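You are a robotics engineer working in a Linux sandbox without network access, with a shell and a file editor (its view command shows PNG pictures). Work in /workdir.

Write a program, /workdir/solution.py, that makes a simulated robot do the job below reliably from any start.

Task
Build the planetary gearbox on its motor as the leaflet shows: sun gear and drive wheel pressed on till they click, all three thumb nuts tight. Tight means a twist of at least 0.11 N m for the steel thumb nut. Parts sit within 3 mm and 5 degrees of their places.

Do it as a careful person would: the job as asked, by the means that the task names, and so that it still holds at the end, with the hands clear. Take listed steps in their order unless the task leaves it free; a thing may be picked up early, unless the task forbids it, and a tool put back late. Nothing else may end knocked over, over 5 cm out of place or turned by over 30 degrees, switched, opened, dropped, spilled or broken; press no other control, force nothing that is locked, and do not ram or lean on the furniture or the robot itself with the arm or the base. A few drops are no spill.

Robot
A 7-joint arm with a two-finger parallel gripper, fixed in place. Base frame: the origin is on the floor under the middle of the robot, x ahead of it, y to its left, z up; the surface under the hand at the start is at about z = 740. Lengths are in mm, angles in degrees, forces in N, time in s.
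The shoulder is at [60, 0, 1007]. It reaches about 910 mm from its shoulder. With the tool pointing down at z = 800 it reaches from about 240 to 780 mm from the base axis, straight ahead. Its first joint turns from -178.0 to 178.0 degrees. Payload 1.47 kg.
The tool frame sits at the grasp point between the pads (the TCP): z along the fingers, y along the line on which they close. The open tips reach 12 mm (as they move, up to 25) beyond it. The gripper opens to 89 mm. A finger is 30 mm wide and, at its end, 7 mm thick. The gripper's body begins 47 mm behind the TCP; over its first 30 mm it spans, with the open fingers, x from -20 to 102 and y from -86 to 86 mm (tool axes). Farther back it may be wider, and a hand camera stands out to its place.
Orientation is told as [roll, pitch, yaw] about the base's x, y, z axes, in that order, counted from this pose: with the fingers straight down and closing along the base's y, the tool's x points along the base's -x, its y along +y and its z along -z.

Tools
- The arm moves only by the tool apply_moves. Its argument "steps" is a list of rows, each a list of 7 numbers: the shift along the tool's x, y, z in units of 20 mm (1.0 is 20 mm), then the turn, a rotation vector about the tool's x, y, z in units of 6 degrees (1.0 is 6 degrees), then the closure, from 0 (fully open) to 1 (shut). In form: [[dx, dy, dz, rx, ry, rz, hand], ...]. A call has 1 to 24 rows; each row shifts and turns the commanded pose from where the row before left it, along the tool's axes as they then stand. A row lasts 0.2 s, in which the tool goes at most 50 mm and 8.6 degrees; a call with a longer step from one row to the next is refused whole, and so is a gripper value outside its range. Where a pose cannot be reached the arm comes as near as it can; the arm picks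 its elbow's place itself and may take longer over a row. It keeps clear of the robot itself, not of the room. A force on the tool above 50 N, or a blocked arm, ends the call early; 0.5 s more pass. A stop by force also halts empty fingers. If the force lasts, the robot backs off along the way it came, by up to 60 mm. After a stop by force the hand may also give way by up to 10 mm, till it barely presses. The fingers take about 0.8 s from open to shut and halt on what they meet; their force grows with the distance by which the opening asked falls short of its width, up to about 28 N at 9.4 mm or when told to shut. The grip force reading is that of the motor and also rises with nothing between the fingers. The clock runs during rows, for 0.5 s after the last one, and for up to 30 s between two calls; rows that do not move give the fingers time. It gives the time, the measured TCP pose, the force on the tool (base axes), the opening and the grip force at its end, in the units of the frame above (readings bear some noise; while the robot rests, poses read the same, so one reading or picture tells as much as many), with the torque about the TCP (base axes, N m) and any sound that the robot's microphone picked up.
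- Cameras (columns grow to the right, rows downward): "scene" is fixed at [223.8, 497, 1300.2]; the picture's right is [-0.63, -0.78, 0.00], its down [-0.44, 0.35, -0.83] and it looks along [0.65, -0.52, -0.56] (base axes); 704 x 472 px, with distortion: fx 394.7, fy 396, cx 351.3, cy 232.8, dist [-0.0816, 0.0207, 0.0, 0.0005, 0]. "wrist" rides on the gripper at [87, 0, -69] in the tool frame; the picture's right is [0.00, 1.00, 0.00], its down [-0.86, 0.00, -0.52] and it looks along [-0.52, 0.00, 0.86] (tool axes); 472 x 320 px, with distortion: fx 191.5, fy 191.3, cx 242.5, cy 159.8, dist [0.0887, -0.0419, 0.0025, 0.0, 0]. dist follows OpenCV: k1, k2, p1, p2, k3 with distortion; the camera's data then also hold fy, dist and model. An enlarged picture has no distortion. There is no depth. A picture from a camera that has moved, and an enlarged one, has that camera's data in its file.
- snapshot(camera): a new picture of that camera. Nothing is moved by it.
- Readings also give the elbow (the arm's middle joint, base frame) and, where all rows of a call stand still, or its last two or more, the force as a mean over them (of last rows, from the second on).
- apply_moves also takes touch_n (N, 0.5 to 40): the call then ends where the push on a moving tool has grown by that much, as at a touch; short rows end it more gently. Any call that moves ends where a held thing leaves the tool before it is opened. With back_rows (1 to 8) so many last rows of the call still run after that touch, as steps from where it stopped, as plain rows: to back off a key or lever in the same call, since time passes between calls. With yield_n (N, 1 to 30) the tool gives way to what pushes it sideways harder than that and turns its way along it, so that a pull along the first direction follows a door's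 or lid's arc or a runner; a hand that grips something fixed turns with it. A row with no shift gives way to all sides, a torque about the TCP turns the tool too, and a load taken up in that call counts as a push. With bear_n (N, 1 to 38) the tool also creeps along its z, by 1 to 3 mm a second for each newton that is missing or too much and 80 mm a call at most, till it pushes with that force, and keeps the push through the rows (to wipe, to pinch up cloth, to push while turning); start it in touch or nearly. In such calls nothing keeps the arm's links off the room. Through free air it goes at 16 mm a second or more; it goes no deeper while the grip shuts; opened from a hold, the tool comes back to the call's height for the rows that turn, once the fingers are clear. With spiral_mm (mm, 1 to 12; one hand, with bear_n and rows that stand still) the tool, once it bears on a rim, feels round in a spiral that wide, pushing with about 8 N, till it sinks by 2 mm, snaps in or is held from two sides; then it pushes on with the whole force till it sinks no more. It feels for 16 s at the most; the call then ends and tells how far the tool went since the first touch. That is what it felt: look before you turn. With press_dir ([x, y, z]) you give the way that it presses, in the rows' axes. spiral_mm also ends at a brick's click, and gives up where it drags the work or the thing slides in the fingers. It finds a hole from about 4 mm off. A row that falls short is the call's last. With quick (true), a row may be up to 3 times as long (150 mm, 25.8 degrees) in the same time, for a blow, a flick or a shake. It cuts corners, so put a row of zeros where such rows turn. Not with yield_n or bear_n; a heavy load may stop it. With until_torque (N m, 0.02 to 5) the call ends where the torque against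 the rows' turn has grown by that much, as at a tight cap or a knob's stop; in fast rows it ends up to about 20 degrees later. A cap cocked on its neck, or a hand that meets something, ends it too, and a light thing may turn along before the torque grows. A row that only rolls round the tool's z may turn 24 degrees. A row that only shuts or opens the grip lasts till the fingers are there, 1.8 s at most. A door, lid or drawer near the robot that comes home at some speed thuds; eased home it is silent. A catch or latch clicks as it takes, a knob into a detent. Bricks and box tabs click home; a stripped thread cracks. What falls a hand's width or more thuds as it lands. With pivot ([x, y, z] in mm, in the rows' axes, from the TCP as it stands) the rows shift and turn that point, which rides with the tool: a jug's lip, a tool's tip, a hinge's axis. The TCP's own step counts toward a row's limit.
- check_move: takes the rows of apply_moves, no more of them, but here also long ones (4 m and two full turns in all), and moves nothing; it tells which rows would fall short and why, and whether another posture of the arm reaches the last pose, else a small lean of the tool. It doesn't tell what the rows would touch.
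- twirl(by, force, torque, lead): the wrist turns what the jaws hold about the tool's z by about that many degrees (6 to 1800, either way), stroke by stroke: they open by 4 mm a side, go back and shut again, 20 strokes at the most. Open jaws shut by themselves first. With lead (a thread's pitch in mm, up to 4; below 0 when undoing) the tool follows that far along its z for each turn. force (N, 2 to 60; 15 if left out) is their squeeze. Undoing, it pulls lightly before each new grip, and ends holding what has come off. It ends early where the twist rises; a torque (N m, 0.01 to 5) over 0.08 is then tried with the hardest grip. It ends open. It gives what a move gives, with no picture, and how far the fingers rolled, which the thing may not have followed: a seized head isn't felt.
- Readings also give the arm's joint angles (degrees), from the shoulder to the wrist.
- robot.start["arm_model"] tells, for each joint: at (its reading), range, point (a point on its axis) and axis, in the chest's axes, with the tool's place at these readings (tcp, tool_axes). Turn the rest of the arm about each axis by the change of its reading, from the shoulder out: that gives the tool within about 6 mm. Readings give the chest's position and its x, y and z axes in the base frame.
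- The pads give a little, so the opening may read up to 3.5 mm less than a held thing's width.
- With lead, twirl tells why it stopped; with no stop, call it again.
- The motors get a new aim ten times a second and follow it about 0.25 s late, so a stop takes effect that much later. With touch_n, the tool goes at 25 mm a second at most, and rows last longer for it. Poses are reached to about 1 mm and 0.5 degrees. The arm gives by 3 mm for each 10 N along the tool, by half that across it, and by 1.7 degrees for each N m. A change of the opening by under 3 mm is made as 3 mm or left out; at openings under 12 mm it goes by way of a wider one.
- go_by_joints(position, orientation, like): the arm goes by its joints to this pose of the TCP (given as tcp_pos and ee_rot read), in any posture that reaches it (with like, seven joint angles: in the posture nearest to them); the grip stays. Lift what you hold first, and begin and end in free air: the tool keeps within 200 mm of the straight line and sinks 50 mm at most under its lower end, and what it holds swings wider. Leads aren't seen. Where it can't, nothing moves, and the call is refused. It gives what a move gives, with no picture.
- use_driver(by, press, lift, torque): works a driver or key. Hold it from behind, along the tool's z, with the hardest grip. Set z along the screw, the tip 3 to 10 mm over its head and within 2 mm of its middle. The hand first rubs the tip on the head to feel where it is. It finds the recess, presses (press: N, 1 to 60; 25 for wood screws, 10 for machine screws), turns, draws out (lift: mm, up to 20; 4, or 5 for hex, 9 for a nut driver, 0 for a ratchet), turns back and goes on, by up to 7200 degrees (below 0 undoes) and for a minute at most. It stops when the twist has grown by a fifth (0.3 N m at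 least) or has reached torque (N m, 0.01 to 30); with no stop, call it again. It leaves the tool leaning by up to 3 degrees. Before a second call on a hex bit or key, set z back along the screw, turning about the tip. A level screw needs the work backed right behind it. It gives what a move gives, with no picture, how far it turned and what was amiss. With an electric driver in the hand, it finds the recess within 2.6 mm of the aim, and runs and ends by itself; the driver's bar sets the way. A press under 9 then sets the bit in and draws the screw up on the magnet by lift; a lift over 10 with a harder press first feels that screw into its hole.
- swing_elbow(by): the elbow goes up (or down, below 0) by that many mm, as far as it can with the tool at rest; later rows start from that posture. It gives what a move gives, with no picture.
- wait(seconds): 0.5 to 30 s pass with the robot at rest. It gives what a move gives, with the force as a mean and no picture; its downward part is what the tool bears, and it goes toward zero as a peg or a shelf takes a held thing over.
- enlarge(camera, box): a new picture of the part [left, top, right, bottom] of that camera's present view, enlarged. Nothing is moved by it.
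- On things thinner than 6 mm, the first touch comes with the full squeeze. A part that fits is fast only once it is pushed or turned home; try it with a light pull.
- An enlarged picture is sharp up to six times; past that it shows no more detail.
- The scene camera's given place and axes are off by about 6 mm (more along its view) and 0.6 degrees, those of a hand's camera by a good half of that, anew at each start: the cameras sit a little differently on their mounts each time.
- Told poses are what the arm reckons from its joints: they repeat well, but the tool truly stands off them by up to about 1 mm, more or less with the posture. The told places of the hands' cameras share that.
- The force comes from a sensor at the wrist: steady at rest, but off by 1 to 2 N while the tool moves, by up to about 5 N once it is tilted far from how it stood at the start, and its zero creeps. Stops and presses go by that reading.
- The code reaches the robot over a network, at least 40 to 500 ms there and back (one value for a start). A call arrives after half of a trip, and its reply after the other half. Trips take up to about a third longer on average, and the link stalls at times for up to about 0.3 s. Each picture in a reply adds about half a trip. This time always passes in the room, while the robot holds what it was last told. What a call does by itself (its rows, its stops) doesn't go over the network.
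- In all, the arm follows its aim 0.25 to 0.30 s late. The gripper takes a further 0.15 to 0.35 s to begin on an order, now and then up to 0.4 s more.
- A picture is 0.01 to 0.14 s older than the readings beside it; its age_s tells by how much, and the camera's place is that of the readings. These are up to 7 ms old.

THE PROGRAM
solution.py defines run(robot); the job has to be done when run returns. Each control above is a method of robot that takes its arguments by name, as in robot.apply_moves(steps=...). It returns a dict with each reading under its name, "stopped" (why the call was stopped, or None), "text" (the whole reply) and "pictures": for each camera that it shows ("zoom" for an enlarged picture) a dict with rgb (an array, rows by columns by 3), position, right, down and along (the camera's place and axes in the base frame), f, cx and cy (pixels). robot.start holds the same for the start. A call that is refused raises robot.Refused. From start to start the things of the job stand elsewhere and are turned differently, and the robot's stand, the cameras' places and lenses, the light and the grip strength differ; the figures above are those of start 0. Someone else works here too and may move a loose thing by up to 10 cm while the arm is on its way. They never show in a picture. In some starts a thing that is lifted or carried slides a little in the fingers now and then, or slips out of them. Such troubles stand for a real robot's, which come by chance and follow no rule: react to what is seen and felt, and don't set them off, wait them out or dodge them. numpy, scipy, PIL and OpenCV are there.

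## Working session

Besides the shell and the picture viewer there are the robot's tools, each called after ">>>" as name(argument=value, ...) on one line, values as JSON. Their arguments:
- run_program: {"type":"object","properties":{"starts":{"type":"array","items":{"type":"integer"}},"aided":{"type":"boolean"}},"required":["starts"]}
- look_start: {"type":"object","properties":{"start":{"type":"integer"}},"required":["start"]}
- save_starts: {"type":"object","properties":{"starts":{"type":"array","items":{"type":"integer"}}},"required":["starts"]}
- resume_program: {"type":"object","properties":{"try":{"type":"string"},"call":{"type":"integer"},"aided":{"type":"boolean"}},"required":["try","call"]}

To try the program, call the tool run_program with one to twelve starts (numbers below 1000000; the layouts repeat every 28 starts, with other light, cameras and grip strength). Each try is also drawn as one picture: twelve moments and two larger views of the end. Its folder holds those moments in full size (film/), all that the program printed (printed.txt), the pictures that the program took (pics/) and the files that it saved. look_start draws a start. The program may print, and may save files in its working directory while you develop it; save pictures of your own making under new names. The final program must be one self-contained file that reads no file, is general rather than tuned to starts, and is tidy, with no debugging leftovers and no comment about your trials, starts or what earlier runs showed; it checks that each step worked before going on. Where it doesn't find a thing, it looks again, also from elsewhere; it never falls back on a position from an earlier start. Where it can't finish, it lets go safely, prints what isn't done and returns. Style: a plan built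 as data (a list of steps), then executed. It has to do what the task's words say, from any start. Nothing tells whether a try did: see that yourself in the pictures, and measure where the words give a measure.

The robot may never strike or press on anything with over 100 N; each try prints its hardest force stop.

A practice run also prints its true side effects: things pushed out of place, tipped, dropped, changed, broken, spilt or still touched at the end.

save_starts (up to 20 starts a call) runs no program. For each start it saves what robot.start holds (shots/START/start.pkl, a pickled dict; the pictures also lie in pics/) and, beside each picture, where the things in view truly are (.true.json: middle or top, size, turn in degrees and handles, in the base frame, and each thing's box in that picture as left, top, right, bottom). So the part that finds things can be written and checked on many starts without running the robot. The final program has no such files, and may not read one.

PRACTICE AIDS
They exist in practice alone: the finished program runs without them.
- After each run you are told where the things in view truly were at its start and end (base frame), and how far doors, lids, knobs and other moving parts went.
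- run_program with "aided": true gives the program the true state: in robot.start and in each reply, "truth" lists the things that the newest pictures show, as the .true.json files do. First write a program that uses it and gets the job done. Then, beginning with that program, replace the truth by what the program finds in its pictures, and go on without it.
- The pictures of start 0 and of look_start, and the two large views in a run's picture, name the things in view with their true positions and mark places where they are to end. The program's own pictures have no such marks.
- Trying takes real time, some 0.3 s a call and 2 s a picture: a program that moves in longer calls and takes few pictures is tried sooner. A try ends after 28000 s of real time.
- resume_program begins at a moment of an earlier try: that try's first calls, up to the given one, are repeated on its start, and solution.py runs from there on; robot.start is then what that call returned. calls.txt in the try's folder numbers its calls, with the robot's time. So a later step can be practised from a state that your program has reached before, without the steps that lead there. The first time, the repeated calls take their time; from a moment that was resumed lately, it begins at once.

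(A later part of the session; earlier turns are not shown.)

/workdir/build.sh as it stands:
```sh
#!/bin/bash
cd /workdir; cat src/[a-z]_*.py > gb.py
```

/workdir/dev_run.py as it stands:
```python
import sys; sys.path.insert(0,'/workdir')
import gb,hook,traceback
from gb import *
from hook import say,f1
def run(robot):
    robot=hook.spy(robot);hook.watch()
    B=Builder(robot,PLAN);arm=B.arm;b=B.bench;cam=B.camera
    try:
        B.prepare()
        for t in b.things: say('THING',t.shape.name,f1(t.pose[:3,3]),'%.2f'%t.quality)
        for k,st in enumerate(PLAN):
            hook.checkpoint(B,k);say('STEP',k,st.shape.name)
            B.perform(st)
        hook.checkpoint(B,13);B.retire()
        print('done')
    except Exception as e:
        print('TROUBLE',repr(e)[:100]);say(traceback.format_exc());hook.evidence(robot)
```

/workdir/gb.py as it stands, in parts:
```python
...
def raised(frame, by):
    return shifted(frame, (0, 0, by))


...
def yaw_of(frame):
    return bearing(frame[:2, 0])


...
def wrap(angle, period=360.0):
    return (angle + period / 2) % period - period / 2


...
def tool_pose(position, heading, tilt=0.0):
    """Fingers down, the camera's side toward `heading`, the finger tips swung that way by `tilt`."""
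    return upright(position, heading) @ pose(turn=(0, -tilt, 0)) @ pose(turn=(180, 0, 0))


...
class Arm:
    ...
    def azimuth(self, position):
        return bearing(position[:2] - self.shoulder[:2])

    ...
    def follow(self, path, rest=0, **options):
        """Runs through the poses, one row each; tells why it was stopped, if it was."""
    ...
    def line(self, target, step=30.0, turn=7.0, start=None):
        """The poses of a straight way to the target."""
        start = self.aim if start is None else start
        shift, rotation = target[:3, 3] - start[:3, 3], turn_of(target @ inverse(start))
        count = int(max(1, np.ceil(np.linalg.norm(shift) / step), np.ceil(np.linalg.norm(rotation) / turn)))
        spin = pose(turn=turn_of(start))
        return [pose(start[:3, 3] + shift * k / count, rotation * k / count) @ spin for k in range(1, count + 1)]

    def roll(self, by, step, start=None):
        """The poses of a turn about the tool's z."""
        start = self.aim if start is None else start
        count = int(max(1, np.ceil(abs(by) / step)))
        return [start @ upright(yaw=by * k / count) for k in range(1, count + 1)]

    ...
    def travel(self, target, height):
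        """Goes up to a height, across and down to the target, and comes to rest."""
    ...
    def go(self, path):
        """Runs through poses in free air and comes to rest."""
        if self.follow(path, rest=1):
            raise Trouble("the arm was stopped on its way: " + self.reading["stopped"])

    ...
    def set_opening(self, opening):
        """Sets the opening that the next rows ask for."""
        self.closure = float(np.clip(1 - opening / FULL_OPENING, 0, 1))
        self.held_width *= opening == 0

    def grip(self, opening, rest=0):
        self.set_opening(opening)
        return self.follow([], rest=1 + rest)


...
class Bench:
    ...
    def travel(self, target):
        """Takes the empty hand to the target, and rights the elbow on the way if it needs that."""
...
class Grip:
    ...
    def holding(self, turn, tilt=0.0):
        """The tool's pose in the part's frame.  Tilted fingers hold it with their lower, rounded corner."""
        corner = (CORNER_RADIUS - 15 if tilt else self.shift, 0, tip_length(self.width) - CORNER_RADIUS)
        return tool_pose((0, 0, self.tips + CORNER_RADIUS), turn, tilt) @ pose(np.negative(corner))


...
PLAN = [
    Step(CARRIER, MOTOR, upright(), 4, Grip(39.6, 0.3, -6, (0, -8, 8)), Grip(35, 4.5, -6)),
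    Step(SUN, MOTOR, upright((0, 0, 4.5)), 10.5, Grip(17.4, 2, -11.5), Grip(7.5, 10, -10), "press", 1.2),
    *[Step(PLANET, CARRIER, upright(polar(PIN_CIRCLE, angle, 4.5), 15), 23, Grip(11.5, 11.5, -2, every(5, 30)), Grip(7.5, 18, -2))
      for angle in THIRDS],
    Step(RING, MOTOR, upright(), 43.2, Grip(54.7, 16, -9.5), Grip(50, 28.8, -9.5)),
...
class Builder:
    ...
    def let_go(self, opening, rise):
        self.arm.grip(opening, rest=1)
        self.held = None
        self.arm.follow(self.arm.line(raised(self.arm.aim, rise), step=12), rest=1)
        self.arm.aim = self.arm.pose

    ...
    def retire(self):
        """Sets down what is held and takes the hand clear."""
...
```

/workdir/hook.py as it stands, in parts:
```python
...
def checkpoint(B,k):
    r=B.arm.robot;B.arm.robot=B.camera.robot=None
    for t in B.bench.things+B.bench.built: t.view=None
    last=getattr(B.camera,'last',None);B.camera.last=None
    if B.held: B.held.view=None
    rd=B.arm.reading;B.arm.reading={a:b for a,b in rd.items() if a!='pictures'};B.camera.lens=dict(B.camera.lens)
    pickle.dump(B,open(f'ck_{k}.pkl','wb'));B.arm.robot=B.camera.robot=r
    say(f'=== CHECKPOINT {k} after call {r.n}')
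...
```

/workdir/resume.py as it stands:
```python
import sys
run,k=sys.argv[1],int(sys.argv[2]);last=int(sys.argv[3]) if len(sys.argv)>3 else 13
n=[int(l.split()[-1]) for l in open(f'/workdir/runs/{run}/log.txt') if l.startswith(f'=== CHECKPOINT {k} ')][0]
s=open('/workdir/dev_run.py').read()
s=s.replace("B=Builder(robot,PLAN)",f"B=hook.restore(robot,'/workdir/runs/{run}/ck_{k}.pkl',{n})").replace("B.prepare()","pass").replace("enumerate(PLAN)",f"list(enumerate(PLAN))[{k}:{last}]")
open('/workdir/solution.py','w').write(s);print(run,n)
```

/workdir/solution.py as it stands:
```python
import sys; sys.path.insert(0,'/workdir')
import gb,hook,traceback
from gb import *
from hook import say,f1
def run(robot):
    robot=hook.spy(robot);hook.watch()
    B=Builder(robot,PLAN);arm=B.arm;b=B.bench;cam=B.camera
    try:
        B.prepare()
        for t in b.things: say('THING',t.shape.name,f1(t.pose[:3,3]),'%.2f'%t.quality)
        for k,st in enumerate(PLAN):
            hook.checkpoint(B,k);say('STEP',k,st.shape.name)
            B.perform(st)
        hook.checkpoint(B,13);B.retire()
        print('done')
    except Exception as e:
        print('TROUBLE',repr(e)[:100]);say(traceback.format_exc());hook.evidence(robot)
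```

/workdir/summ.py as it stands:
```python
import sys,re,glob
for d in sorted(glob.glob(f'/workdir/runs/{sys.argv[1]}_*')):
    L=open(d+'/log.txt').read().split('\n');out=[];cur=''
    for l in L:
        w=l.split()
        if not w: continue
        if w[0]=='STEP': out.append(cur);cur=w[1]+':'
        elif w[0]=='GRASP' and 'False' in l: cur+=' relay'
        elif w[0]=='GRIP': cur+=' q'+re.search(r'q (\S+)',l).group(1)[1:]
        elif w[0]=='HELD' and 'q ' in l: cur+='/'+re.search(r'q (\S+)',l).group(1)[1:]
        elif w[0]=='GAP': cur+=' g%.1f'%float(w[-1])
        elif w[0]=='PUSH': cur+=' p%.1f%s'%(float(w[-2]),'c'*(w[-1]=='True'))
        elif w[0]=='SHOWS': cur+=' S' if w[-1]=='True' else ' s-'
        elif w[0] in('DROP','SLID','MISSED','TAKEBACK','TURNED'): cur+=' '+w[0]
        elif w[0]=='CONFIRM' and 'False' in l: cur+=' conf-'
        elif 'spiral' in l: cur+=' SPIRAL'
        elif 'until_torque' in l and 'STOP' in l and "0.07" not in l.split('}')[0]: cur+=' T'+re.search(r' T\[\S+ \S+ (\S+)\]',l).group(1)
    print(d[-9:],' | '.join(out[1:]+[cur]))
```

View /workdir/runs/018_start165/film.png

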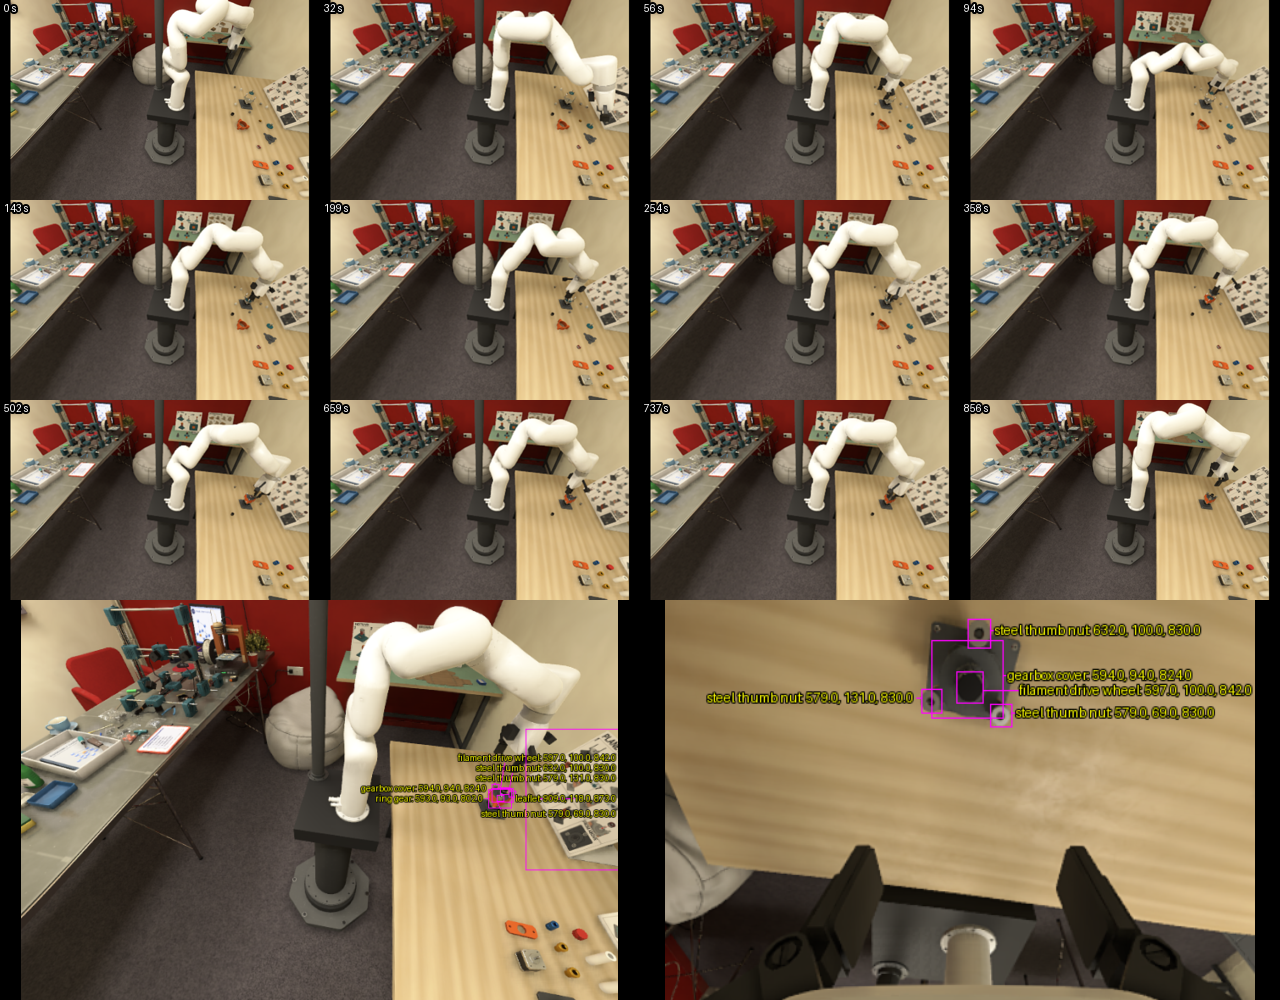

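```bash
cd /workdir && awk '/^STEP 1 /,/^STEP 2 /' runs/018_start165/log.txt | cut -c1-210; awk '/^STEP 10 /,/^STEP 11 /' runs/018_start166/log.txt | cut -c1-260 | tail -22
```

```text
STEP 1 sun gear
GRASP sun gear True tilt 0 swing 0 wrist 13
#113 t115 mv15  P[669.7 -45.7 812.2] R[0.1 0.0 -171.7] F[0.5 0.0 0.0] T[0.01 0.09 -0.02] w27.6 g0.0 J3 -4  
   search sun gear v[114] [659.31 -46.77 740.72] yaw 8.2 lean 0 q 0.97 s 164
CONFIRM sun gear True True [659.3 -46.8 745.7] lean 0 to 59 true [659.0, -48.0, 745.0] 0 128.0
#115 t118 mv11 {'touch_n': 4} P[670.1 -45.0 767.7] R[0.1 0.0 -171.7] F[0.2 0.2 0.0] T[-0.02 0.04 0.01] w27.6 g0.0 J3 -4  
#116 t120 mv2  P[670.2 -45.0 767.9] R[0.1 0.0 -171.8] F[0.2 0.2 0.0] T[-0.01 0.06 0.01] w17.1 g21.9 J3 -4  
   fit sun gear v[117] [659.43 -46.61 740.72] yaw 8.0 lean 0 q 0.93 s 148 d[0.15 -0.04 -0.00] -0.1
GRIP sun gear [-10.99 0.04 27.01] q 0.93 true [-0.3 -1.3 -0.9] tilt 0
#118 t125 mv19  P[607.5 101.4 868.8] R[0.0 -0.1 -179.9] F[-0.1 0.3 -0.4] T[-0.02 0.00 0.00] w17.1 g21.8 J3 -3  
   fit sun gear v[119] [596.82 101.27 841.88] yaw -0.1 lean 0 q 1.00 s 172 d[-0.10 -0.04 -0.00] 0.0
HELD sun gear [-11.08 0.08 27.01] q 1.00 true [0.6 -0.3 -0.8] tilt 0
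   fit motor v[120] [597.03 101.02 788.52] yaw -0.0 lean 0 q 0.75 s 181 d[-0.05 0.09 -0.00] 0.0
#121 t128 mv5  P[607.6 101.3 836.5] R[0.4 0.3 -179.9] F[0.1 0.2 0.1] T[-0.04 0.03 0.00] w17.1 g22.2 J3 -3  
#122 t132 mv13 {'touch_n': 5} P[608.0 101.2 821.3] R[0.5 0.3 -179.9] F[0.1 0.1 0.8] T[-0.02 0.05 -0.01] w17.1 g21.5 J3 -3 STOP row 13: touch 
GAP sun gear 1.21
#123 t133 mv2  P[607.9 101.2 821.3] R[0.5 0.3 -179.9] F[0.2 0.1 0.3] T[-0.02 0.05 -0.01] w22.4 g0.0 J3 -3  
#124 t135 mv3  P[607.5 101.2 836.7] R[0.5 0.3 -179.9] F[0.3 0.2 0.0] T[-0.04 0.05 -0.01] w22.4 g0.0 J3 -3  
#125 t136 mv1  P[607.6 101.2 836.7] R[0.5 0.3 -179.9] F[0.3 0.2 0.0] T[-0.04 0.06 -0.01] w6.6 g0.1 J3 -3  
#126 t137 mv2  P[607.3 100.4 841.1] R[-0.2 -0.1 -179.9] F[0.3 0.4 -0.4] T[-0.04 0.06 0.00] w6.6 g0.1 J3 -3  
#127 t140 mv12 {'touch_n': 4} P[607.6 100.4 829.0] R[-0.2 -0.1 -179.9] F[0.0 -0.1 0.3] T[0.03 0.04 0.00] w6.6 g0.2 J3 -3 STOP row 10: touch 
#128 t143 mv12 {'bear_n': 24.0} P[608.5 100.8 827.3] R[-0.3 -0.3 -179.9] F[-8.9 -1.8 21.3] T[-0.03 0.60 0.02] w7.7 g0.5 J3 -3  {'heard': 'snap'}
#129 t145 mv4  P[607.3 100.8 837.8] R[-0.3 -0.2 -179.9] F[0.3 0.2 -0.1] T[-0.03 0.06 -0.01] w6.6 g0.1 J3 -3  
#130 t146 mv2  P[607.7 101.2 848.9] R[-0.3 -0.3 -179.9] F[0.3 0.3 -0.4] T[-0.03 0.08 0.00] w6.6 g0.0 J3 -3  
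PUSH sun gear 24.0 -0.48 True
=== CHECKPOINT 2 after call 130
STEP 2 planet gear
#285 t598 mv1  P[579.6 -30.4 859.4] R[-0.2 -0.1 -33.6] F[-0.5 -0.5 0.3] T[0.08 -0.04 0.01] w16.8 g27.3 J3 14  
#286 t603 mv15 {'until_torque': 0.07} P[579.8 -29.9 858.6] R[0.3 0.3 26.4] F[-0.6 -0.7 0.4] T[0.09 0.00 -0.01] w16.8 g27.5 J3 -25  
#287 t605 mv1  P[579.8 -29.9 858.6] R[0.3 0.3 26.4] F[-0.4 -0.6 0.2] T[0.06 -0.04 0.00] w21.6 g0.0 J3 -25  
#288 t608 mv14  P[579.6 -30.3 858.4] R[-0.2 0.2 -33.5] F[-0.7 -0.5 0.0] T[0.09 -0.07 0.00] w21.6 g0.1 J3 16  
#289 t610 mv1  P[579.7 -30.4 858.5] R[-0.1 0.3 -33.5] F[-0.8 -0.9 0.2] T[0.12 -0.04 0.00] w16.8 g27.5 J3 16  
#290 t614 mv15 {'until_torque': 0.07} P[579.8 -29.8 857.4] R[-0.1 0.4 26.4] F[-0.3 -1.1 0.3] T[0.16 0.05 -0.02] w16.8 g27.9 J3 -27  
#291 t615 mv1  P[579.8 -29.8 857.5] R[-0.1 0.4 26.3] F[-0.4 -0.7 0.2] T[0.09 -0.01 0.00] w21.6 g0.0 J3 -27  
#292 t619 mv14  P[579.9 -30.4 858.0] R[-0.3 0.1 -33.5] F[-0.2 -0.5 0.1] T[0.08 -0.02 0.00] w21.6 g0.1 J3 15  
#293 t620 mv1  P[579.7 -30.2 858.0] R[-0.3 0.2 -33.6] F[-0.8 -0.9 0.3] T[0.12 -0.03 -0.01] w16.8 g28.1 J3 15  
#294 t624 mv15 {'until_torque': 0.07} P[579.4 -30.3 857.6] R[0.5 -0.1 121.9] F[-0.1 -0.6 0.3] T[0.00 0.02 0.02] w16.8 g28.2 J3 -12 STOP row 13: the torque grew by the amount asked 
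#295 t626 mv1  P[579.4 -30.2 857.5] R[0.5 -0.1 121.9] F[-0.3 -0.6 0.2] T[0.07 -0.04 0.01] w21.6 g0.0 J3 -12  
#296 t628 mv4  P[579.4 -29.6 856.3] R[-0.2 -0.2 176.8] F[-0.5 -0.5 0.1] T[0.08 -0.05 0.01] w21.6 g0.1 J3 -4  
#297 t629 mv1  P[579.5 -30.3 856.7] R[-0.3 0.3 176.7] F[-0.4 -0.8 0.2] T[0.13 -0.08 -0.01] w16.8 g27.8 J3 -4  
#298 t634 mv24 {'until_torque': 0.16} P[579.6 -30.5 856.7] R[0.1 0.3 143.3] F[-0.4 -0.2 0.1] T[0.03 -0.06 -0.02] w16.8 g28.3 J3 -9 STOP row 13: the torque grew by the amount asked 
#299 t636 mv3  P[579.5 -30.4 856.7] R[0.1 0.3 137.5] F[-0.7 -0.8 0.3] T[0.09 -0.05 0.08] w16.8 g28.4 J3 -10  
#300 t638 mv2  P[579.5 -30.4 856.7] R[0.1 0.3 137.4] F[-0.4 -0.6 0.1] T[0.07 -0.05 0.00] w21.6 g0.0 J3 -10  
#301 t640 mv5  P[579.0 -30.3 902.1] R[0.1 0.3 137.4] F[-0.3 -0.5 0.1] T[0.09 -0.03 0.00] w21.6 g0.0 J3 -10  
#302 t641 mv1  P[579.1 -30.3 901.9] R[0.1 0.3 137.4] F[-0.4 -0.5 0.2] T[0.10 -0.03 0.01] w59.6 g0.2 J3 -10  
   fit steel thumb nut v[303] [579.62 -30.49 822.73] yaw -29.9 lean 0 q 0.75 s 43 d[0.04 -0.05 0.81] -0.0
SHOWS steel thumb nut True
=== CHECKPOINT 11 after call 303
STEP 11 steel thumb nut
```

```bash
cd /workdir && for r in runs/018_* runs/016_*; do echo -n "${r: -3}: "; grep -A1 "until_torque': 0.1" $r/log.txt | grep -v "^--" | sed -E "s/.*(until_torque': [0-9.]+|mv3|mv1|mv2).* R\[\S+ \S+ (\S+)\].*T\[\S+ \S+ (\S+)\] w\S+ g(\S+) J3 \S+ (STOP row [0-9]+)?.*/\1 R\2 T\3 g\4 \5;/" | sed "s/until_torque': //" | tr '\n' ' '; echo; done | cut -c1-420
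```

```text
165: 0.16 R164.3 T-0.04 g21.6 STOP row 10; mv3 R158.5 T0.08 g21.8 ; 0.16 R122.4 T0.05 g22.1 ; mv1 R122.3 T-0.01 g0.1 ; 0.145 R122.4 T0.06 g21.8 ; mv1 R122.4 T-0.01 g0.0 ; 0.13 R-177.7 T-0.06 g21.7 STOP row 5; mv3 R176.7 T0.10 g22.2 ; 0.16 R115.8 T0.07 g21.7 ; mv1 R115.8 T0.00 g0.1 ; 0.145 R167.7 T0.05 g21.2 STOP row 8; mv3 R161.8 T0.10 g22.3 ; 
166: 0.16 R152.8 T-0.05 g28.0 STOP row 11; mv3 R147.4 T0.19 g28.3 ; 0.16 R143.3 T-0.02 g28.3 STOP row 13; mv3 R137.5 T0.08 g28.4 ; 0.16 R169.1 T-0.06 g28.0 STOP row 5; mv3 R163.3 T0.15 g28.0 ; 
153: 0.16 R161.6 T-0.05 g26.9 STOP row 13; mv3 R156.1 T0.17 g27.0 ; 0.16 R157.3 T-0.07 g26.9 STOP row 12; mv3 R151.8 T0.12 g26.7 ; 0.16 R172.2 T-0.07 g26.2 STOP row 7; mv3 R166.6 T0.10 g26.5 ; 
154: 
155: 
156: 
157: 0.16 R148.7 T-0.05 g27.8 STOP row 16; mv3 R143.1 T0.08 g27.5 ; 0.16 R114.8 T0.08 g28.0 ; mv1 R114.7 T0.00 g0.1 ; 0.145 R115.4 T0.06 g27.8 ; mv1 R114.9 T-0.01 g0.1 ; 0.13 R-174.1 T-0.05 g28.1 STOP row 2; mv3 R-179.8 T0.07 g27.8 ; 0.16 R-176.8 T-0.04 g27.8 STOP row 3; mv3 R177.5 T0.08 g28.2 ; 
158: 0.16 R106.2 T0.06 g26.0 ; mv1 R105.7 T0.00 g0.1 ; 0.145 R176.1 T-0.04 g25.6 STOP row 3; mv3 R170.5 T0.13 g26.1 ; 0.16 R141.4 T-0.02 g25.8 STOP row 11; mv3 R135.7 T0.09 g26.1 ; 0.16 R103.4 T0.08 g26.1 ; mv1 R103.4 T0.02 g0.0 ; 0.145 R132.3 T-0.05 g26.2 STOP row 16; mv3 R126.6 T0.14 g25.7 ; 
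159: 0.16 R121.0 T0.05 g28.0 ; mv1 R121.0 T0.00 g0.0 ; 0.145 R143.7 T-0.04 g28.0 STOP row 18; mv3 R138.1 T0.10 g28.1 ; 0.16 R115.2 T0.06 g28.3 ; mv1 R115.2 T0.00 g0.1 ; 0.145 R151.3 T-0.02 g27.6 STOP row 13; mv3 R145.5 T0.11 g28.0 ; 
160: 
161: 
162: 
163: 0.16 R110.4 T0.05 g27.7 ; mv1 R109.9 T-0.01 g0.0 ; 0.145 R147.7 T-0.06 g27.9 STOP row 12; mv3 R142.3 T0.08 g28.2 ; 0.16 R153.9 T-0.03 g27.7 STOP row 11; mv3 R148.4 T0.08 g28.2 ; 
164: 
```

```bash
cd /workdir && python3 resume.py 018_start165 12 12 && python3 - <<'E'
s=open('/workdir/solution.py').read()
s=s.replace("hook.checkpoint(B,13);B.retire()","""
        def yaw(seat):
            r=robot.snapshot(camera='wrist')
            t=min((t for t in r['truth'] if 'nut' in t['name']),key=lambda t:np.linalg.norm(np.array(t['centre'])[:2]-seat[:2,3]))
            return t['yaw']
        for st,nut in zip(PLAN[9:12],b.built[9:12]):
            seat=nut.pose
            tool=tool_pose(seat[:3,3],arm.azimuth(seat[:3,3]))
            tool=seat@st.grip.holding(yaw_of(tool)-yaw_of(seat))
            arm.set_opening(22);b.travel(raised(tool,45));arm.go(arm.line(tool,step=6))
            out=[yaw(seat)]
            for tq in (0.09,0.11,0.13,0.145,0.16,0.18):
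                arm.grip(0);y0=yaw_of(arm.pose)
                s=arm.follow(arm.roll(36,1.5),until_torque=tq)
                d=wrap(y0-yaw_of(arm.pose));arm.grip(22);out.append((tq,bool(s),round(d),yaw(seat)))
                arm.go(arm.line(tool))
            print(out)
            B.let_go(22,45)
""")
open('/workdir/solution.py','w').write(s)
E
```

```text
018_start165 432
```

>>> resume_program(try="018_start165", call=432, aided=true)

```text
start 165: the program ran to its end; ended at 1022 s after 105 calls; force stops 0; side effects: none; picture: runs/019_start165/film.png
truly, at the start (base frame, mm): planet carrier middle [690.0, 247.0, 754.0], turned -146.0 degrees; planet gear middle [759.0, 98.0, 749.0], turned 60.0 degrees; planet gear middle [607.0, 275.0, 749.0], turned 162.0 degrees; planet gear middle [515.0, 85.0, 749.0], turned 135.0 degrees; ring gear middle [504.0, -120.0, 754.0], turned 133.0 degrees; output carrier middle [713.0, -82.0, 758.0], turned 74.0 degrees; gearbox cover middle [673.0, -185.0, 747.0], turned 158.0 degrees; output bearing middle [582.0, -249.0, 743.0], turned 83.0 degrees; sun gear middle [659.0, -48.0, 745.0], turned 128.0 degrees; steel thumb nut middle [720.0, 121.0, 748.0], turned 173.0 degrees; steel thumb nut middle [556.0, 292.0, 748.0], turned 23.0 degrees; steel thumb nut middle [603.0, 18.0, 748.0], turned -115.0 degrees; filament drive wheel middle [468.0, -23.0, 749.0], turned 85.0 degrees
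truly, at the end (base frame, mm): ring gear middle [593.0, 93.0, 802.0], turned 150.0 degrees; output carrier middle [597.0, 100.0, 828.0], turned 154.0 degrees; gearbox cover middle [594.0, 94.0, 824.0], turned 150.0 degrees; output bearing middle [598.0, 100.0, 829.0], turned 128.0 degrees; steel thumb nut middle [579.0, 69.0, 830.0], turned 105.0 degrees; steel thumb nut middle [579.0, 131.0, 830.0], turned -15.0 degrees; steel thumb nut middle [632.0, 100.0, 830.0], turned -78.0 degrees; filament drive wheel middle [468.0, -23.0, 749.0], turned 85.0 degrees; leaflet middle [909.0, 118.0, 873.0], turned -92.0 degrees; shaft coupler middle [642.0, -335.0, 752.0], turned 90.0 degrees
[-69.0, (0.09, True, 2, -69.0), (0.11, True, 5, -69.0), (0.13, True, 28, -72.0), (0.145, True, 33, -74.0), (0.16, True, 33, -76.0), (0.18, False, 35, -78.0)]
[-8.0, (0.09, True, 1, -7.0), (0.11, True, 11, -8.0), (0.13, True, 14, -9.0), (0.145, False, 36, -11.0), (0.16, False, 36, -13.0), (0.18, False, 36, -15.0)]
[110.0, (0.09, True, 1, 110.0), (0.11, True, 1, 111.0), (0.13, True, 3, 110.0), (0.145, True, 4, 110.0), (0.16, True, 27, 108.0), (0.18, False, 36, 105.0)]
done
```

```bash
cd /workdir && sed -i "s/re.search(r'q (\\\\S+)',l).group(1)\[1:\]/re.search(r'q (\\\\S+)',l).group(1).lstrip('0')/g" summ.py && ./build.sh && cp dev_run.py solution.py && ls runs | tail -3; df -h /workdir | tail -1
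```

```text
018_start165
018_start166
019_start165
/dev/vda        252G  5.6G   76G   7% /
```

>>> run_program(starts=[167,168,169,170,171,172,173,174,175,176,177,178], aided=true)

```text
start 167: the program ran to its end; ended at 917 s after 475 calls; force stops 0; side effects: none; picture: runs/020_start167/film.png
truly, at the start (base frame, mm): planet carrier middle [714.0, 402.0, 754.0], turned -101.0 degrees; planet gear middle [497.0, 290.0, 749.0], turned -133.0 degrees; planet gear middle [531.0, 189.0, 749.0], turned -85.0 degrees; planet gear middle [675.0, 304.0, 749.0], turned -153.0 degrees; ring gear middle [754.0, -112.0, 754.0], turned 153.0 degrees; output carrier middle [698.0, 73.0, 758.0], turned 78.0 degrees; gearbox cover middle [462.0, 86.0, 747.0], turned -117.0 degrees; output bearing middle [542.0, 46.0, 743.0], turned 18.0 degrees; sun gear middle [703.0, 215.0, 745.0], turned 75.0 degrees; steel thumb nut middle [495.0, -23.0, 748.0], turned -147.0 degrees; steel thumb nut middle [735.0, 306.0, 748.0], turned 148.0 degrees; steel thumb nut middle [661.0, 262.0, 748.0], turned -170.0 degrees; filament drive wheel middle [698.0, 164.0, 749.0], turned -23.0 degrees
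truly, at the end (base frame, mm): ring gear middle [593.0, 94.0, 802.0], turned 150.0 degrees; output carrier middle [597.0, 100.0, 828.0], turned 31.0 degrees; gearbox cover middle [605.0, 100.0, 824.0], turned -90.0 degrees; output bearing middle [597.0, 100.0, 829.0], turned 165.0 degrees; steel thumb nut middle [579.0, 131.0, 830.0], turned -150.0 degrees; steel thumb nut middle [579.0, 69.0, 830.0], turned 113.0 degrees; steel thumb nut middle [632.0, 100.0, 830.0], turned 154.0 degrees; filament drive wheel middle [597.0, 100.0, 842.0], turned -69.0 degrees; leaflet middle [914.0, 202.0, 873.0], turned -90.0 degrees
DROP planet gear from motor 107 z 81
DROP steel thumb nut from motor 151 z 78
done

start 168: the program ran to its end; ended at 771 s after 411 calls; force stops 0; side effects: none; picture: runs/020_start168/film.png
truly, at the start (base frame, mm): planet carrier middle [519.0, 34.0, 754.0], turned 100.0 degrees; planet gear middle [629.0, 332.0, 749.0], turned -78.0 degrees; planet gear middle [476.0, 116.0, 749.0], turned 72.0 degrees; planet gear middle [561.0, 358.0, 749.0], turned 107.0 degrees; ring gear middle [596.0, -66.0, 754.0], turned 119.0 degrees; output carrier middle [369.0, -157.0, 758.0], turned 166.0 degrees; gearbox cover middle [428.0, -29.0, 747.0], turned 62.0 degrees; output bearing middle [422.0, 150.0, 743.0], turned 154.0 degrees; sun gear middle [708.0, 19.0, 745.0], turned 3.0 degrees; steel thumb nut middle [540.0, 211.0, 748.0], turned -110.0 degrees; steel thumb nut middle [557.0, 272.0, 748.0], turned -137.0 degrees; steel thumb nut middle [715.0, 70.0, 748.0], turned -172.0 degrees; filament drive wheel middle [756.0, -67.0, 749.0], turned 127.0 degrees
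truly, at the end (base frame, mm): ring gear middle [594.0, 94.0, 802.0], turned 150.0 degrees; output carrier middle [597.0, 101.0, 828.0], turned 151.0 degrees; gearbox cover middle [593.0, 107.0, 824.0], turned 30.0 degrees; output bearing middle [597.0, 100.0, 829.0], turned 141.0 degrees; steel thumb nut middle [579.0, 131.0, 830.0], turned -142.0 degrees; steel thumb nut middle [579.0, 69.0, 830.0], turned -176.0 degrees; steel thumb nut middle [632.0, 100.0, 830.0], turned 128.0 degrees; filament drive wheel middle [597.0, 101.0, 842.0], turned -174.0 degrees; leaflet middle [901.0, 5.0, 873.0], turned -89.0 degrees
done

start 169: the program ran to its end; ended at 731 s after 441 calls; force stops 0; side effects: none; picture: runs/020_start169/film.png
truly, at the start (base frame, mm): planet carrier middle [384.0, 313.0, 754.0], turned 56.0 degrees; planet gear middle [724.0, 22.0, 749.0], turned 135.0 degrees; planet gear middle [641.0, 315.0, 749.0], turned -103.0 degrees; planet gear middle [696.0, 194.0, 749.0], turned -134.0 degrees; ring gear middle [524.0, 254.0, 754.0], turned -83.0 degrees; output carrier middle [442.0, -94.0, 758.0], turned -98.0 degrees; gearbox cover middle [635.0, -77.0, 747.0], turned 30.0 degrees; output bearing middle [418.0, 26.0, 743.0], turned 31.0 degrees; sun gear middle [507.0, 184.0, 745.0], turned 174.0 degrees; steel thumb nut middle [580.0, 8.0, 748.0], turned -132.0 degrees; steel thumb nut middle [570.0, 352.0, 748.0], turned 156.0 degrees; steel thumb nut middle [671.0, 112.0, 748.0], turned -79.0 degrees; filament drive wheel middle [684.0, -233.0, 749.0], turned -108.0 degrees; motor strap middle [557.0, -355.0, 744.0], turned -95.0 degrees; lift motor middle [542.0, -435.0, 770.0], turned -84.0 degrees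; shaft coupler middle [642.0, -335.0, 752.0], turned 90.0 degrees
truly, at the end (base frame, mm): ring gear middle [605.0, 101.0, 802.0], turned -90.0 degrees; output carrier middle [597.0, 100.0, 828.0], turned -87.0 degrees; gearbox cover middle [593.0, 107.0, 824.0], turned 30.0 degrees; output bearing middle [597.0, 100.0, 829.0], turned 48.0 degrees; steel thumb nut middle [632.0, 100.0, 830.0], turned -84.0 degrees; steel thumb nut middle [579.0, 131.0, 830.0], turned 125.0 degrees; steel thumb nut middle [579.0, 69.0, 830.0], turned -115.0 degrees; filament drive wheel middle [597.0, 100.0, 842.0], turned -18.0 degrees; leaflet middle [865.0, 54.0, 873.0], turned -89.0 degrees
done

start 170: the program ran to its end; ended at 784 s after 450 calls; force stops 0; side effects: none; picture: runs/020_start170/film.png
truly, at the start (base frame, mm): planet carrier middle [430.0, 31.0, 754.0], turned 92.0 degrees; planet gear middle [584.0, 332.0, 749.0], turned -20.0 degrees; planet gear middle [746.0, 277.0, 749.0], turned -137.0 degrees; planet gear middle [486.0, 359.0, 749.0], turned -70.0 degrees; ring gear middle [561.0, -78.0, 754.0], turned 75.0 degrees; output carrier middle [682.0, -28.0, 758.0], turned -70.0 degrees; gearbox cover middle [575.0, 247.0, 747.0], turned 173.0 degrees; output bearing middle [588.0, 0.0, 743.0], turned -92.0 degrees; sun gear middle [458.0, 247.0, 745.0], turned -112.0 degrees; steel thumb nut middle [697.0, 243.0, 748.0], turned -95.0 degrees; steel thumb nut middle [716.0, 138.0, 748.0], turned 24.0 degrees; steel thumb nut middle [734.0, 219.0, 748.0], turned -29.0 degrees; filament drive wheel middle [466.0, -99.0, 749.0], turned -174.0 degrees
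truly, at the end (base frame, mm): ring gear middle [593.0, 107.0, 802.0], turned 30.0 degrees; output carrier middle [597.0, 101.0, 828.0], turned -90.0 degrees; gearbox cover middle [594.0, 94.0, 824.0], turned 150.0 degrees; output bearing middle [597.0, 101.0, 829.0], turned -45.0 degrees; steel thumb nut middle [632.0, 100.0, 830.0], turned -155.0 degrees; steel thumb nut middle [579.0, 69.0, 830.0], turned -40.0 degrees; steel thumb nut middle [579.0, 131.0, 830.0], turned -75.0 degrees; filament drive wheel middle [597.0, 101.0, 842.0], turned 170.0 degrees; leaflet middle [897.0, 158.0, 873.0], turned -85.0 degrees
done

start 171: the program ran to its end; ended at 778 s after 428 calls; force stops 0; side effects: none; picture: runs/020_start171/film.png
truly, at the start (base frame, mm): planet carrier middle [647.0, 119.0, 754.0], turned -177.0 degrees; planet gear middle [626.0, 4.0, 749.0], turned -73.0 degrees; planet gear middle [874.0, 186.0, 749.0], turned -57.0 degrees; planet gear middle [693.0, -165.0, 749.0], turned -153.0 degrees; ring gear middle [507.0, -73.0, 754.0], turned -178.0 degrees; output carrier middle [757.0, 52.0, 758.0], turned 94.0 degrees; gearbox cover middle [834.0, -92.0, 747.0], turned 2.0 degrees; output bearing middle [675.0, -228.0, 743.0], turned 18.0 degrees; sun gear middle [678.0, 64.0, 745.0], turned 34.0 degrees; steel thumb nut middle [581.0, -22.0, 748.0], turned -9.0 degrees; steel thumb nut middle [815.0, 114.0, 748.0], turned -17.0 degrees; steel thumb nut middle [573.0, -93.0, 748.0], turned -120.0 degrees; filament drive wheel middle [672.0, -284.0, 749.0], turned 147.0 degrees
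truly, at the end (base frame, mm): ring gear middle [693.0, -56.0, 802.0], turned 150.0 degrees; output carrier middle [697.0, -50.0, 828.0], turned 29.0 degrees; gearbox cover middle [693.0, -44.0, 824.0], turned 30.0 degrees; output bearing middle [698.0, -50.0, 829.0], turned 32.0 degrees; steel thumb nut middle [733.0, -50.0, 830.0], turned -55.0 degrees; steel thumb nut middle [679.0, -81.0, 830.0], turned -50.0 degrees; steel thumb nut middle [679.0, -19.0, 830.0], turned -125.0 degrees; filament drive wheel middle [697.0, -50.0, 842.0], turned -153.0 degrees
SLID planet gear
SLID ring gear
done

start 172: the program ran to its end; ended at 908 s after 428 calls; force stops 0; side effects: none; picture: runs/020_start172/film.png
truly, at the start (base frame, mm): planet carrier middle [730.0, 188.0, 754.0], turned -143.0 degrees; planet gear middle [481.0, 88.0, 749.0], turned 124.0 degrees; planet gear middle [702.0, 122.0, 749.0], turned 37.0 degrees; planet gear middle [594.0, 9.0, 749.0], turned -8.0 degrees; ring gear middle [371.0, 51.0, 754.0], turned 102.0 degrees; output carrier middle [520.0, -26.0, 758.0], turned 33.0 degrees; gearbox cover middle [710.0, 32.0, 747.0], turned -31.0 degrees; output bearing middle [623.0, -164.0, 743.0], turned -158.0 degrees; sun gear middle [491.0, 157.0, 745.0], turned 114.0 degrees; steel thumb nut middle [572.0, 276.0, 748.0], turned -128.0 degrees; steel thumb nut middle [470.0, 29.0, 748.0], turned -19.0 degrees; steel thumb nut middle [351.0, 273.0, 748.0], turned 57.0 degrees; filament drive wheel middle [492.0, -112.0, 749.0], turned 109.0 degrees
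truly, at the end (base frame, mm): ring gear middle [594.0, 144.0, 802.0], turned 150.0 degrees; output carrier middle [597.0, 150.0, 828.0], turned 30.0 degrees; gearbox cover middle [605.0, 150.0, 824.0], turned -90.0 degrees; output bearing middle [597.0, 150.0, 829.0], turned -128.0 degrees; steel thumb nut middle [579.0, 119.0, 830.0], turned -162.0 degrees; steel thumb nut middle [633.0, 150.0, 830.0], turned -18.0 degrees; steel thumb nut middle [579.0, 181.0, 830.0], turned 13.0 degrees; filament drive wheel middle [597.0, 150.0, 842.0], turned 138.0 degrees; leaflet middle [890.0, 73.0, 873.0], turned -90.0 degrees
done

start 173: the program ran to its end; ended at 753 s after 383 calls; force stops 0; side effects: none; picture: runs/020_start173/film.png
truly, at the start (base frame, mm): planet carrier middle [670.0, 291.0, 754.0], turned 72.0 degrees; planet gear middle [578.0, 227.0, 749.0], turned -42.0 degrees; planet gear middle [631.0, 201.0, 749.0], turned 129.0 degrees; planet gear middle [661.0, 149.0, 749.0], turned 108.0 degrees; ring gear middle [425.0, 65.0, 754.0], turned 104.0 degrees; output carrier middle [731.0, -50.0, 758.0], turned -113.0 degrees; gearbox cover middle [532.0, -250.0, 747.0], turned 24.0 degrees; output bearing middle [517.0, -11.0, 743.0], turned -120.0 degrees; sun gear middle [507.0, 141.0, 745.0], turned -112.0 degrees; steel thumb nut middle [686.0, -139.0, 748.0], turned -146.0 degrees; steel thumb nut middle [453.0, 346.0, 748.0], turned -95.0 degrees; steel thumb nut middle [681.0, 59.0, 748.0], turned 125.0 degrees; filament drive wheel middle [639.0, -70.0, 749.0], turned -128.0 degrees
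truly, at the end (base frame, mm): ring gear middle [593.0, 44.0, 802.0], turned 150.0 degrees; output carrier middle [597.0, 50.0, 828.0], turned -91.0 degrees; gearbox cover middle [593.0, 57.0, 824.0], turned 30.0 degrees; output bearing middle [598.0, 50.0, 829.0], turned -103.0 degrees; steel thumb nut middle [632.0, 50.0, 830.0], turned -122.0 degrees; steel thumb nut middle [579.0, 81.0, 830.0], turned -143.0 degrees; steel thumb nut middle [579.0, 19.0, 830.0], turned 76.0 degrees; filament drive wheel middle [597.0, 50.0, 842.0], turned -158.0 degrees; leaflet middle [886.0, 66.0, 873.0], turned -87.0 degrees
done

start 174: the program ran to its end; ended at 786 s after 406 calls; force stops 0; side effects: none; picture: runs/020_start174/film.png
truly, at the start (base frame, mm): planet carrier middle [409.0, 105.0, 754.0], turned -80.0 degrees; planet gear middle [778.0, 135.0, 749.0], turned -3.0 degrees; planet gear middle [813.0, 64.0, 749.0], turned 139.0 degrees; planet gear middle [705.0, 292.0, 749.0], turned -5.0 degrees; ring gear middle [428.0, -24.0, 754.0], turned -71.0 degrees; output carrier middle [778.0, -135.0, 758.0], turned -19.0 degrees; gearbox cover middle [549.0, -99.0, 747.0], turned 94.0 degrees; output bearing middle [638.0, -136.0, 743.0], turned -176.0 degrees; sun gear middle [558.0, 84.0, 745.0], turned -56.0 degrees; steel thumb nut middle [496.0, 52.0, 748.0], turned 124.0 degrees; steel thumb nut middle [525.0, 128.0, 748.0], turned 108.0 degrees; steel thumb nut middle [606.0, -20.0, 748.0], turned -70.0 degrees; filament drive wheel middle [651.0, 30.0, 749.0], turned 14.0 degrees
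truly, at the end (base frame, mm): ring gear middle [654.0, 100.0, 802.0], turned -90.0 degrees; output carrier middle [647.0, 100.0, 828.0], turned 31.0 degrees; gearbox cover middle [644.0, 94.0, 824.0], turned 150.0 degrees; output bearing middle [647.0, 100.0, 829.0], turned -149.0 degrees; steel thumb nut middle [629.0, 70.0, 830.0], turned 104.0 degrees; steel thumb nut middle [629.0, 131.0, 830.0], turned 77.0 degrees; steel thumb nut middle [682.0, 100.0, 830.0], turned -76.0 degrees; filament drive wheel middle [647.0, 100.0, 842.0], turned 74.0 degrees; leaflet middle [957.0, 107.0, 873.0], turned -88.0 degrees
done

start 175: the program ran to its end; ended at 824 s after 437 calls; force stops 0; side effects: none; picture: runs/020_start175/film.png
truly, at the start (base frame, mm): planet carrier middle [613.0, 202.0, 754.0], turned 27.0 degrees; planet gear middle [815.0, 33.0, 749.0], turned -67.0 degrees; planet gear middle [537.0, 43.0, 749.0], turned -72.0 degrees; planet gear middle [636.0, 265.0, 749.0], turned -177.0 degrees; ring gear middle [616.0, -299.0, 754.0], turned 130.0 degrees; output carrier middle [728.0, 128.0, 758.0], turned -106.0 degrees; gearbox cover middle [784.0, -86.0, 747.0], turned -67.0 degrees; output bearing middle [671.0, -49.0, 743.0], turned 143.0 degrees; sun gear middle [742.0, 336.0, 745.0], turned -115.0 degrees; steel thumb nut middle [699.0, 357.0, 748.0], turned -138.0 degrees; steel thumb nut middle [481.0, 156.0, 748.0], turned -37.0 degrees; steel thumb nut middle [703.0, 196.0, 748.0], turned -42.0 degrees; filament drive wheel middle [611.0, -81.0, 749.0], turned 167.0 degrees
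truly, at the end (base frame, mm): ring gear middle [643.0, 44.0, 802.0], turned 150.0 degrees; output carrier middle [647.0, 50.0, 828.0], turned -89.0 degrees; gearbox cover middle [655.0, 50.0, 824.0], turned -90.0 degrees; output bearing middle [647.0, 50.0, 829.0], turned 145.0 degrees; steel thumb nut middle [699.0, 357.0, 748.0], turned -138.0 degrees; steel thumb nut middle [539.0, 108.0, 748.0], turned 79.0 degrees; steel thumb nut middle [682.0, 50.0, 830.0], turned -72.0 degrees; filament drive wheel middle [611.0, -81.0, 749.0], turned 167.0 degrees
DROP sun gear from motor 15 z 130
SLID output carrier
DROP steel thumb nut from motor 116 z 79
TROUBLE Trouble('the steel thumb nut lies where the hand cannot take it')

start 176: the program ran to its end; ended at 695 s after 416 calls; force stops 0; side effects: none; picture: runs/020_start176/film.png
truly, at the start (base frame, mm): planet carrier middle [700.0, 108.0, 754.0], turned 94.0 degrees; planet gear middle [752.0, 59.0, 749.0], turned 82.0 degrees; planet gear middle [524.0, 18.0, 749.0], turned 35.0 degrees; planet gear middle [572.0, 195.0, 749.0], turned -107.0 degrees; ring gear middle [427.0, 65.0, 754.0], turned -173.0 degrees; output carrier middle [525.0, -181.0, 758.0], turned 148.0 degrees; gearbox cover middle [675.0, -15.0, 747.0], turned -166.0 degrees; output bearing middle [761.0, -113.0, 743.0], turned -80.0 degrees; sun gear middle [686.0, 161.0, 745.0], turned 96.0 degrees; steel thumb nut middle [490.0, 175.0, 748.0], turned 71.0 degrees; steel thumb nut middle [630.0, 191.0, 748.0], turned -50.0 degrees; steel thumb nut middle [695.0, 198.0, 748.0], turned 45.0 degrees; filament drive wheel middle [618.0, -108.0, 749.0], turned -165.0 degrees
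truly, at the end (base frame, mm): ring gear middle [594.0, 94.0, 802.0], turned 150.0 degrees; output carrier middle [597.0, 100.0, 828.0], turned 147.0 degrees; gearbox cover middle [594.0, 94.0, 824.0], turned 150.0 degrees; output bearing middle [597.0, 100.0, 829.0], turned -21.0 degrees; steel thumb nut middle [632.0, 100.0, 830.0], turned 51.0 degrees; steel thumb nut middle [579.0, 131.0, 830.0], turned -83.0 degrees; steel thumb nut middle [579.0, 69.0, 830.0], turned -6.0 degrees; filament drive wheel middle [597.0, 100.0, 842.0], turned -165.0 degrees; leaflet middle [905.0, 45.0, 873.0], turned -87.0 degrees
done

start 177: the program ran to its end; ended at 639 s after 223 calls; force stops 0; side effects: none; picture: runs/020_start177/film.png
truly, at the start (base frame, mm): planet carrier middle [555.0, -77.0, 754.0], turned -29.0 degrees; planet gear middle [716.0, 302.0, 749.0], turned 150.0 degrees; planet gear middle [471.0, 120.0, 749.0], turned -42.0 degrees; planet gear middle [526.0, 125.0, 749.0], turned -7.0 degrees; ring gear middle [589.0, 218.0, 754.0], turned 143.0 degrees; output carrier middle [405.0, -113.0, 758.0], turned -151.0 degrees; gearbox cover middle [698.0, -187.0, 747.0], turned 167.0 degrees; output bearing middle [536.0, -253.0, 743.0], turned -1.0 degrees; sun gear middle [635.0, 387.0, 745.0], turned 89.0 degrees; steel thumb nut middle [676.0, 364.0, 748.0], turned 139.0 degrees; steel thumb nut middle [691.0, 82.0, 748.0], turned -162.0 degrees; steel thumb nut middle [640.0, 297.0, 748.0], turned 105.0 degrees; filament drive wheel middle [673.0, 165.0, 749.0], turned -61.0 degrees
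truly, at the end (base frame, mm): planet carrier middle [597.0, 50.0, 802.0], turned 32.0 degrees; planet gear middle [589.0, 63.0, 801.0], turned 21.0 degrees; planet gear middle [543.0, 43.0, 749.0], turned 16.0 degrees; planet gear middle [526.0, 125.0, 749.0], turned -7.0 degrees; ring gear middle [589.0, 218.0, 754.0], turned 143.0 degrees; output carrier middle [405.0, -113.0, 758.0], turned -151.0 degrees; gearbox cover middle [698.0, -187.0, 747.0], turned 167.0 degrees; output bearing middle [536.0, -253.0, 743.0], turned -1.0 degrees; sun gear middle [597.0, 50.0, 797.0], turned -30.0 degrees; steel thumb nut middle [676.0, 364.0, 748.0], turned 139.0 degrees; steel thumb nut middle [691.0, 82.0, 748.0], turned -162.0 degrees; steel thumb nut middle [640.0, 297.0, 748.0], turned 105.0 degrees; filament drive wheel middle [673.0, 165.0, 749.0], turned -61.0 degrees; leaflet middle [912.0, 53.0, 873.0], turned -89.0 degrees
MISSED planet gear
DROP planet gear from motor 18 z 137
TROUBLE Trouble('the planet gear could not be taken')

start 178: the program ran to its end; ended at 739 s after 428 calls; force stops 0; side effects: none; picture: runs/020_start178/film.png
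truly, at the start (base frame, mm): planet carrier middle [710.0, 316.0, 754.0], turned -117.0 degrees; planet gear middle [577.0, -70.0, 749.0], turned 34.0 degrees; planet gear middle [716.0, 21.0, 749.0], turned 39.0 degrees; planet gear middle [520.0, -14.0, 749.0], turned 51.0 degrees; ring gear middle [474.0, 62.0, 754.0], turned -97.0 degrees; output carrier middle [469.0, 202.0, 758.0], turned -40.0 degrees; gearbox cover middle [404.0, -136.0, 747.0], turned -119.0 degrees; output bearing middle [691.0, -77.0, 743.0], turned -155.0 degrees; sun gear middle [473.0, -56.0, 745.0], turned 80.0 degrees; steel thumb nut middle [629.0, 315.0, 748.0], turned 51.0 degrees; steel thumb nut middle [667.0, 186.0, 748.0], turned -132.0 degrees; steel thumb nut middle [736.0, 210.0, 748.0], turned -74.0 degrees; filament drive wheel middle [564.0, -128.0, 749.0], turned -46.0 degrees
truly, at the end (base frame, mm): ring gear middle [605.0, 51.0, 802.0], turned -90.0 degrees; output carrier middle [597.0, 50.0, 828.0], turned -91.0 degrees; gearbox cover middle [605.0, 50.0, 824.0], turned -90.0 degrees; output bearing middle [597.0, 50.0, 829.0], turned -101.0 degrees; steel thumb nut middle [579.0, 19.0, 830.0], turned -1.0 degrees; steel thumb nut middle [579.0, 81.0, 830.0], turned -149.0 degrees; steel thumb nut middle [632.0, 50.0, 830.0], turned -138.0 degrees; filament drive wheel middle [597.0, 50.0, 842.0], turned -17.0 degrees; leaflet middle [908.0, 112.0, 873.0], turned -89.0 degrees
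done
```

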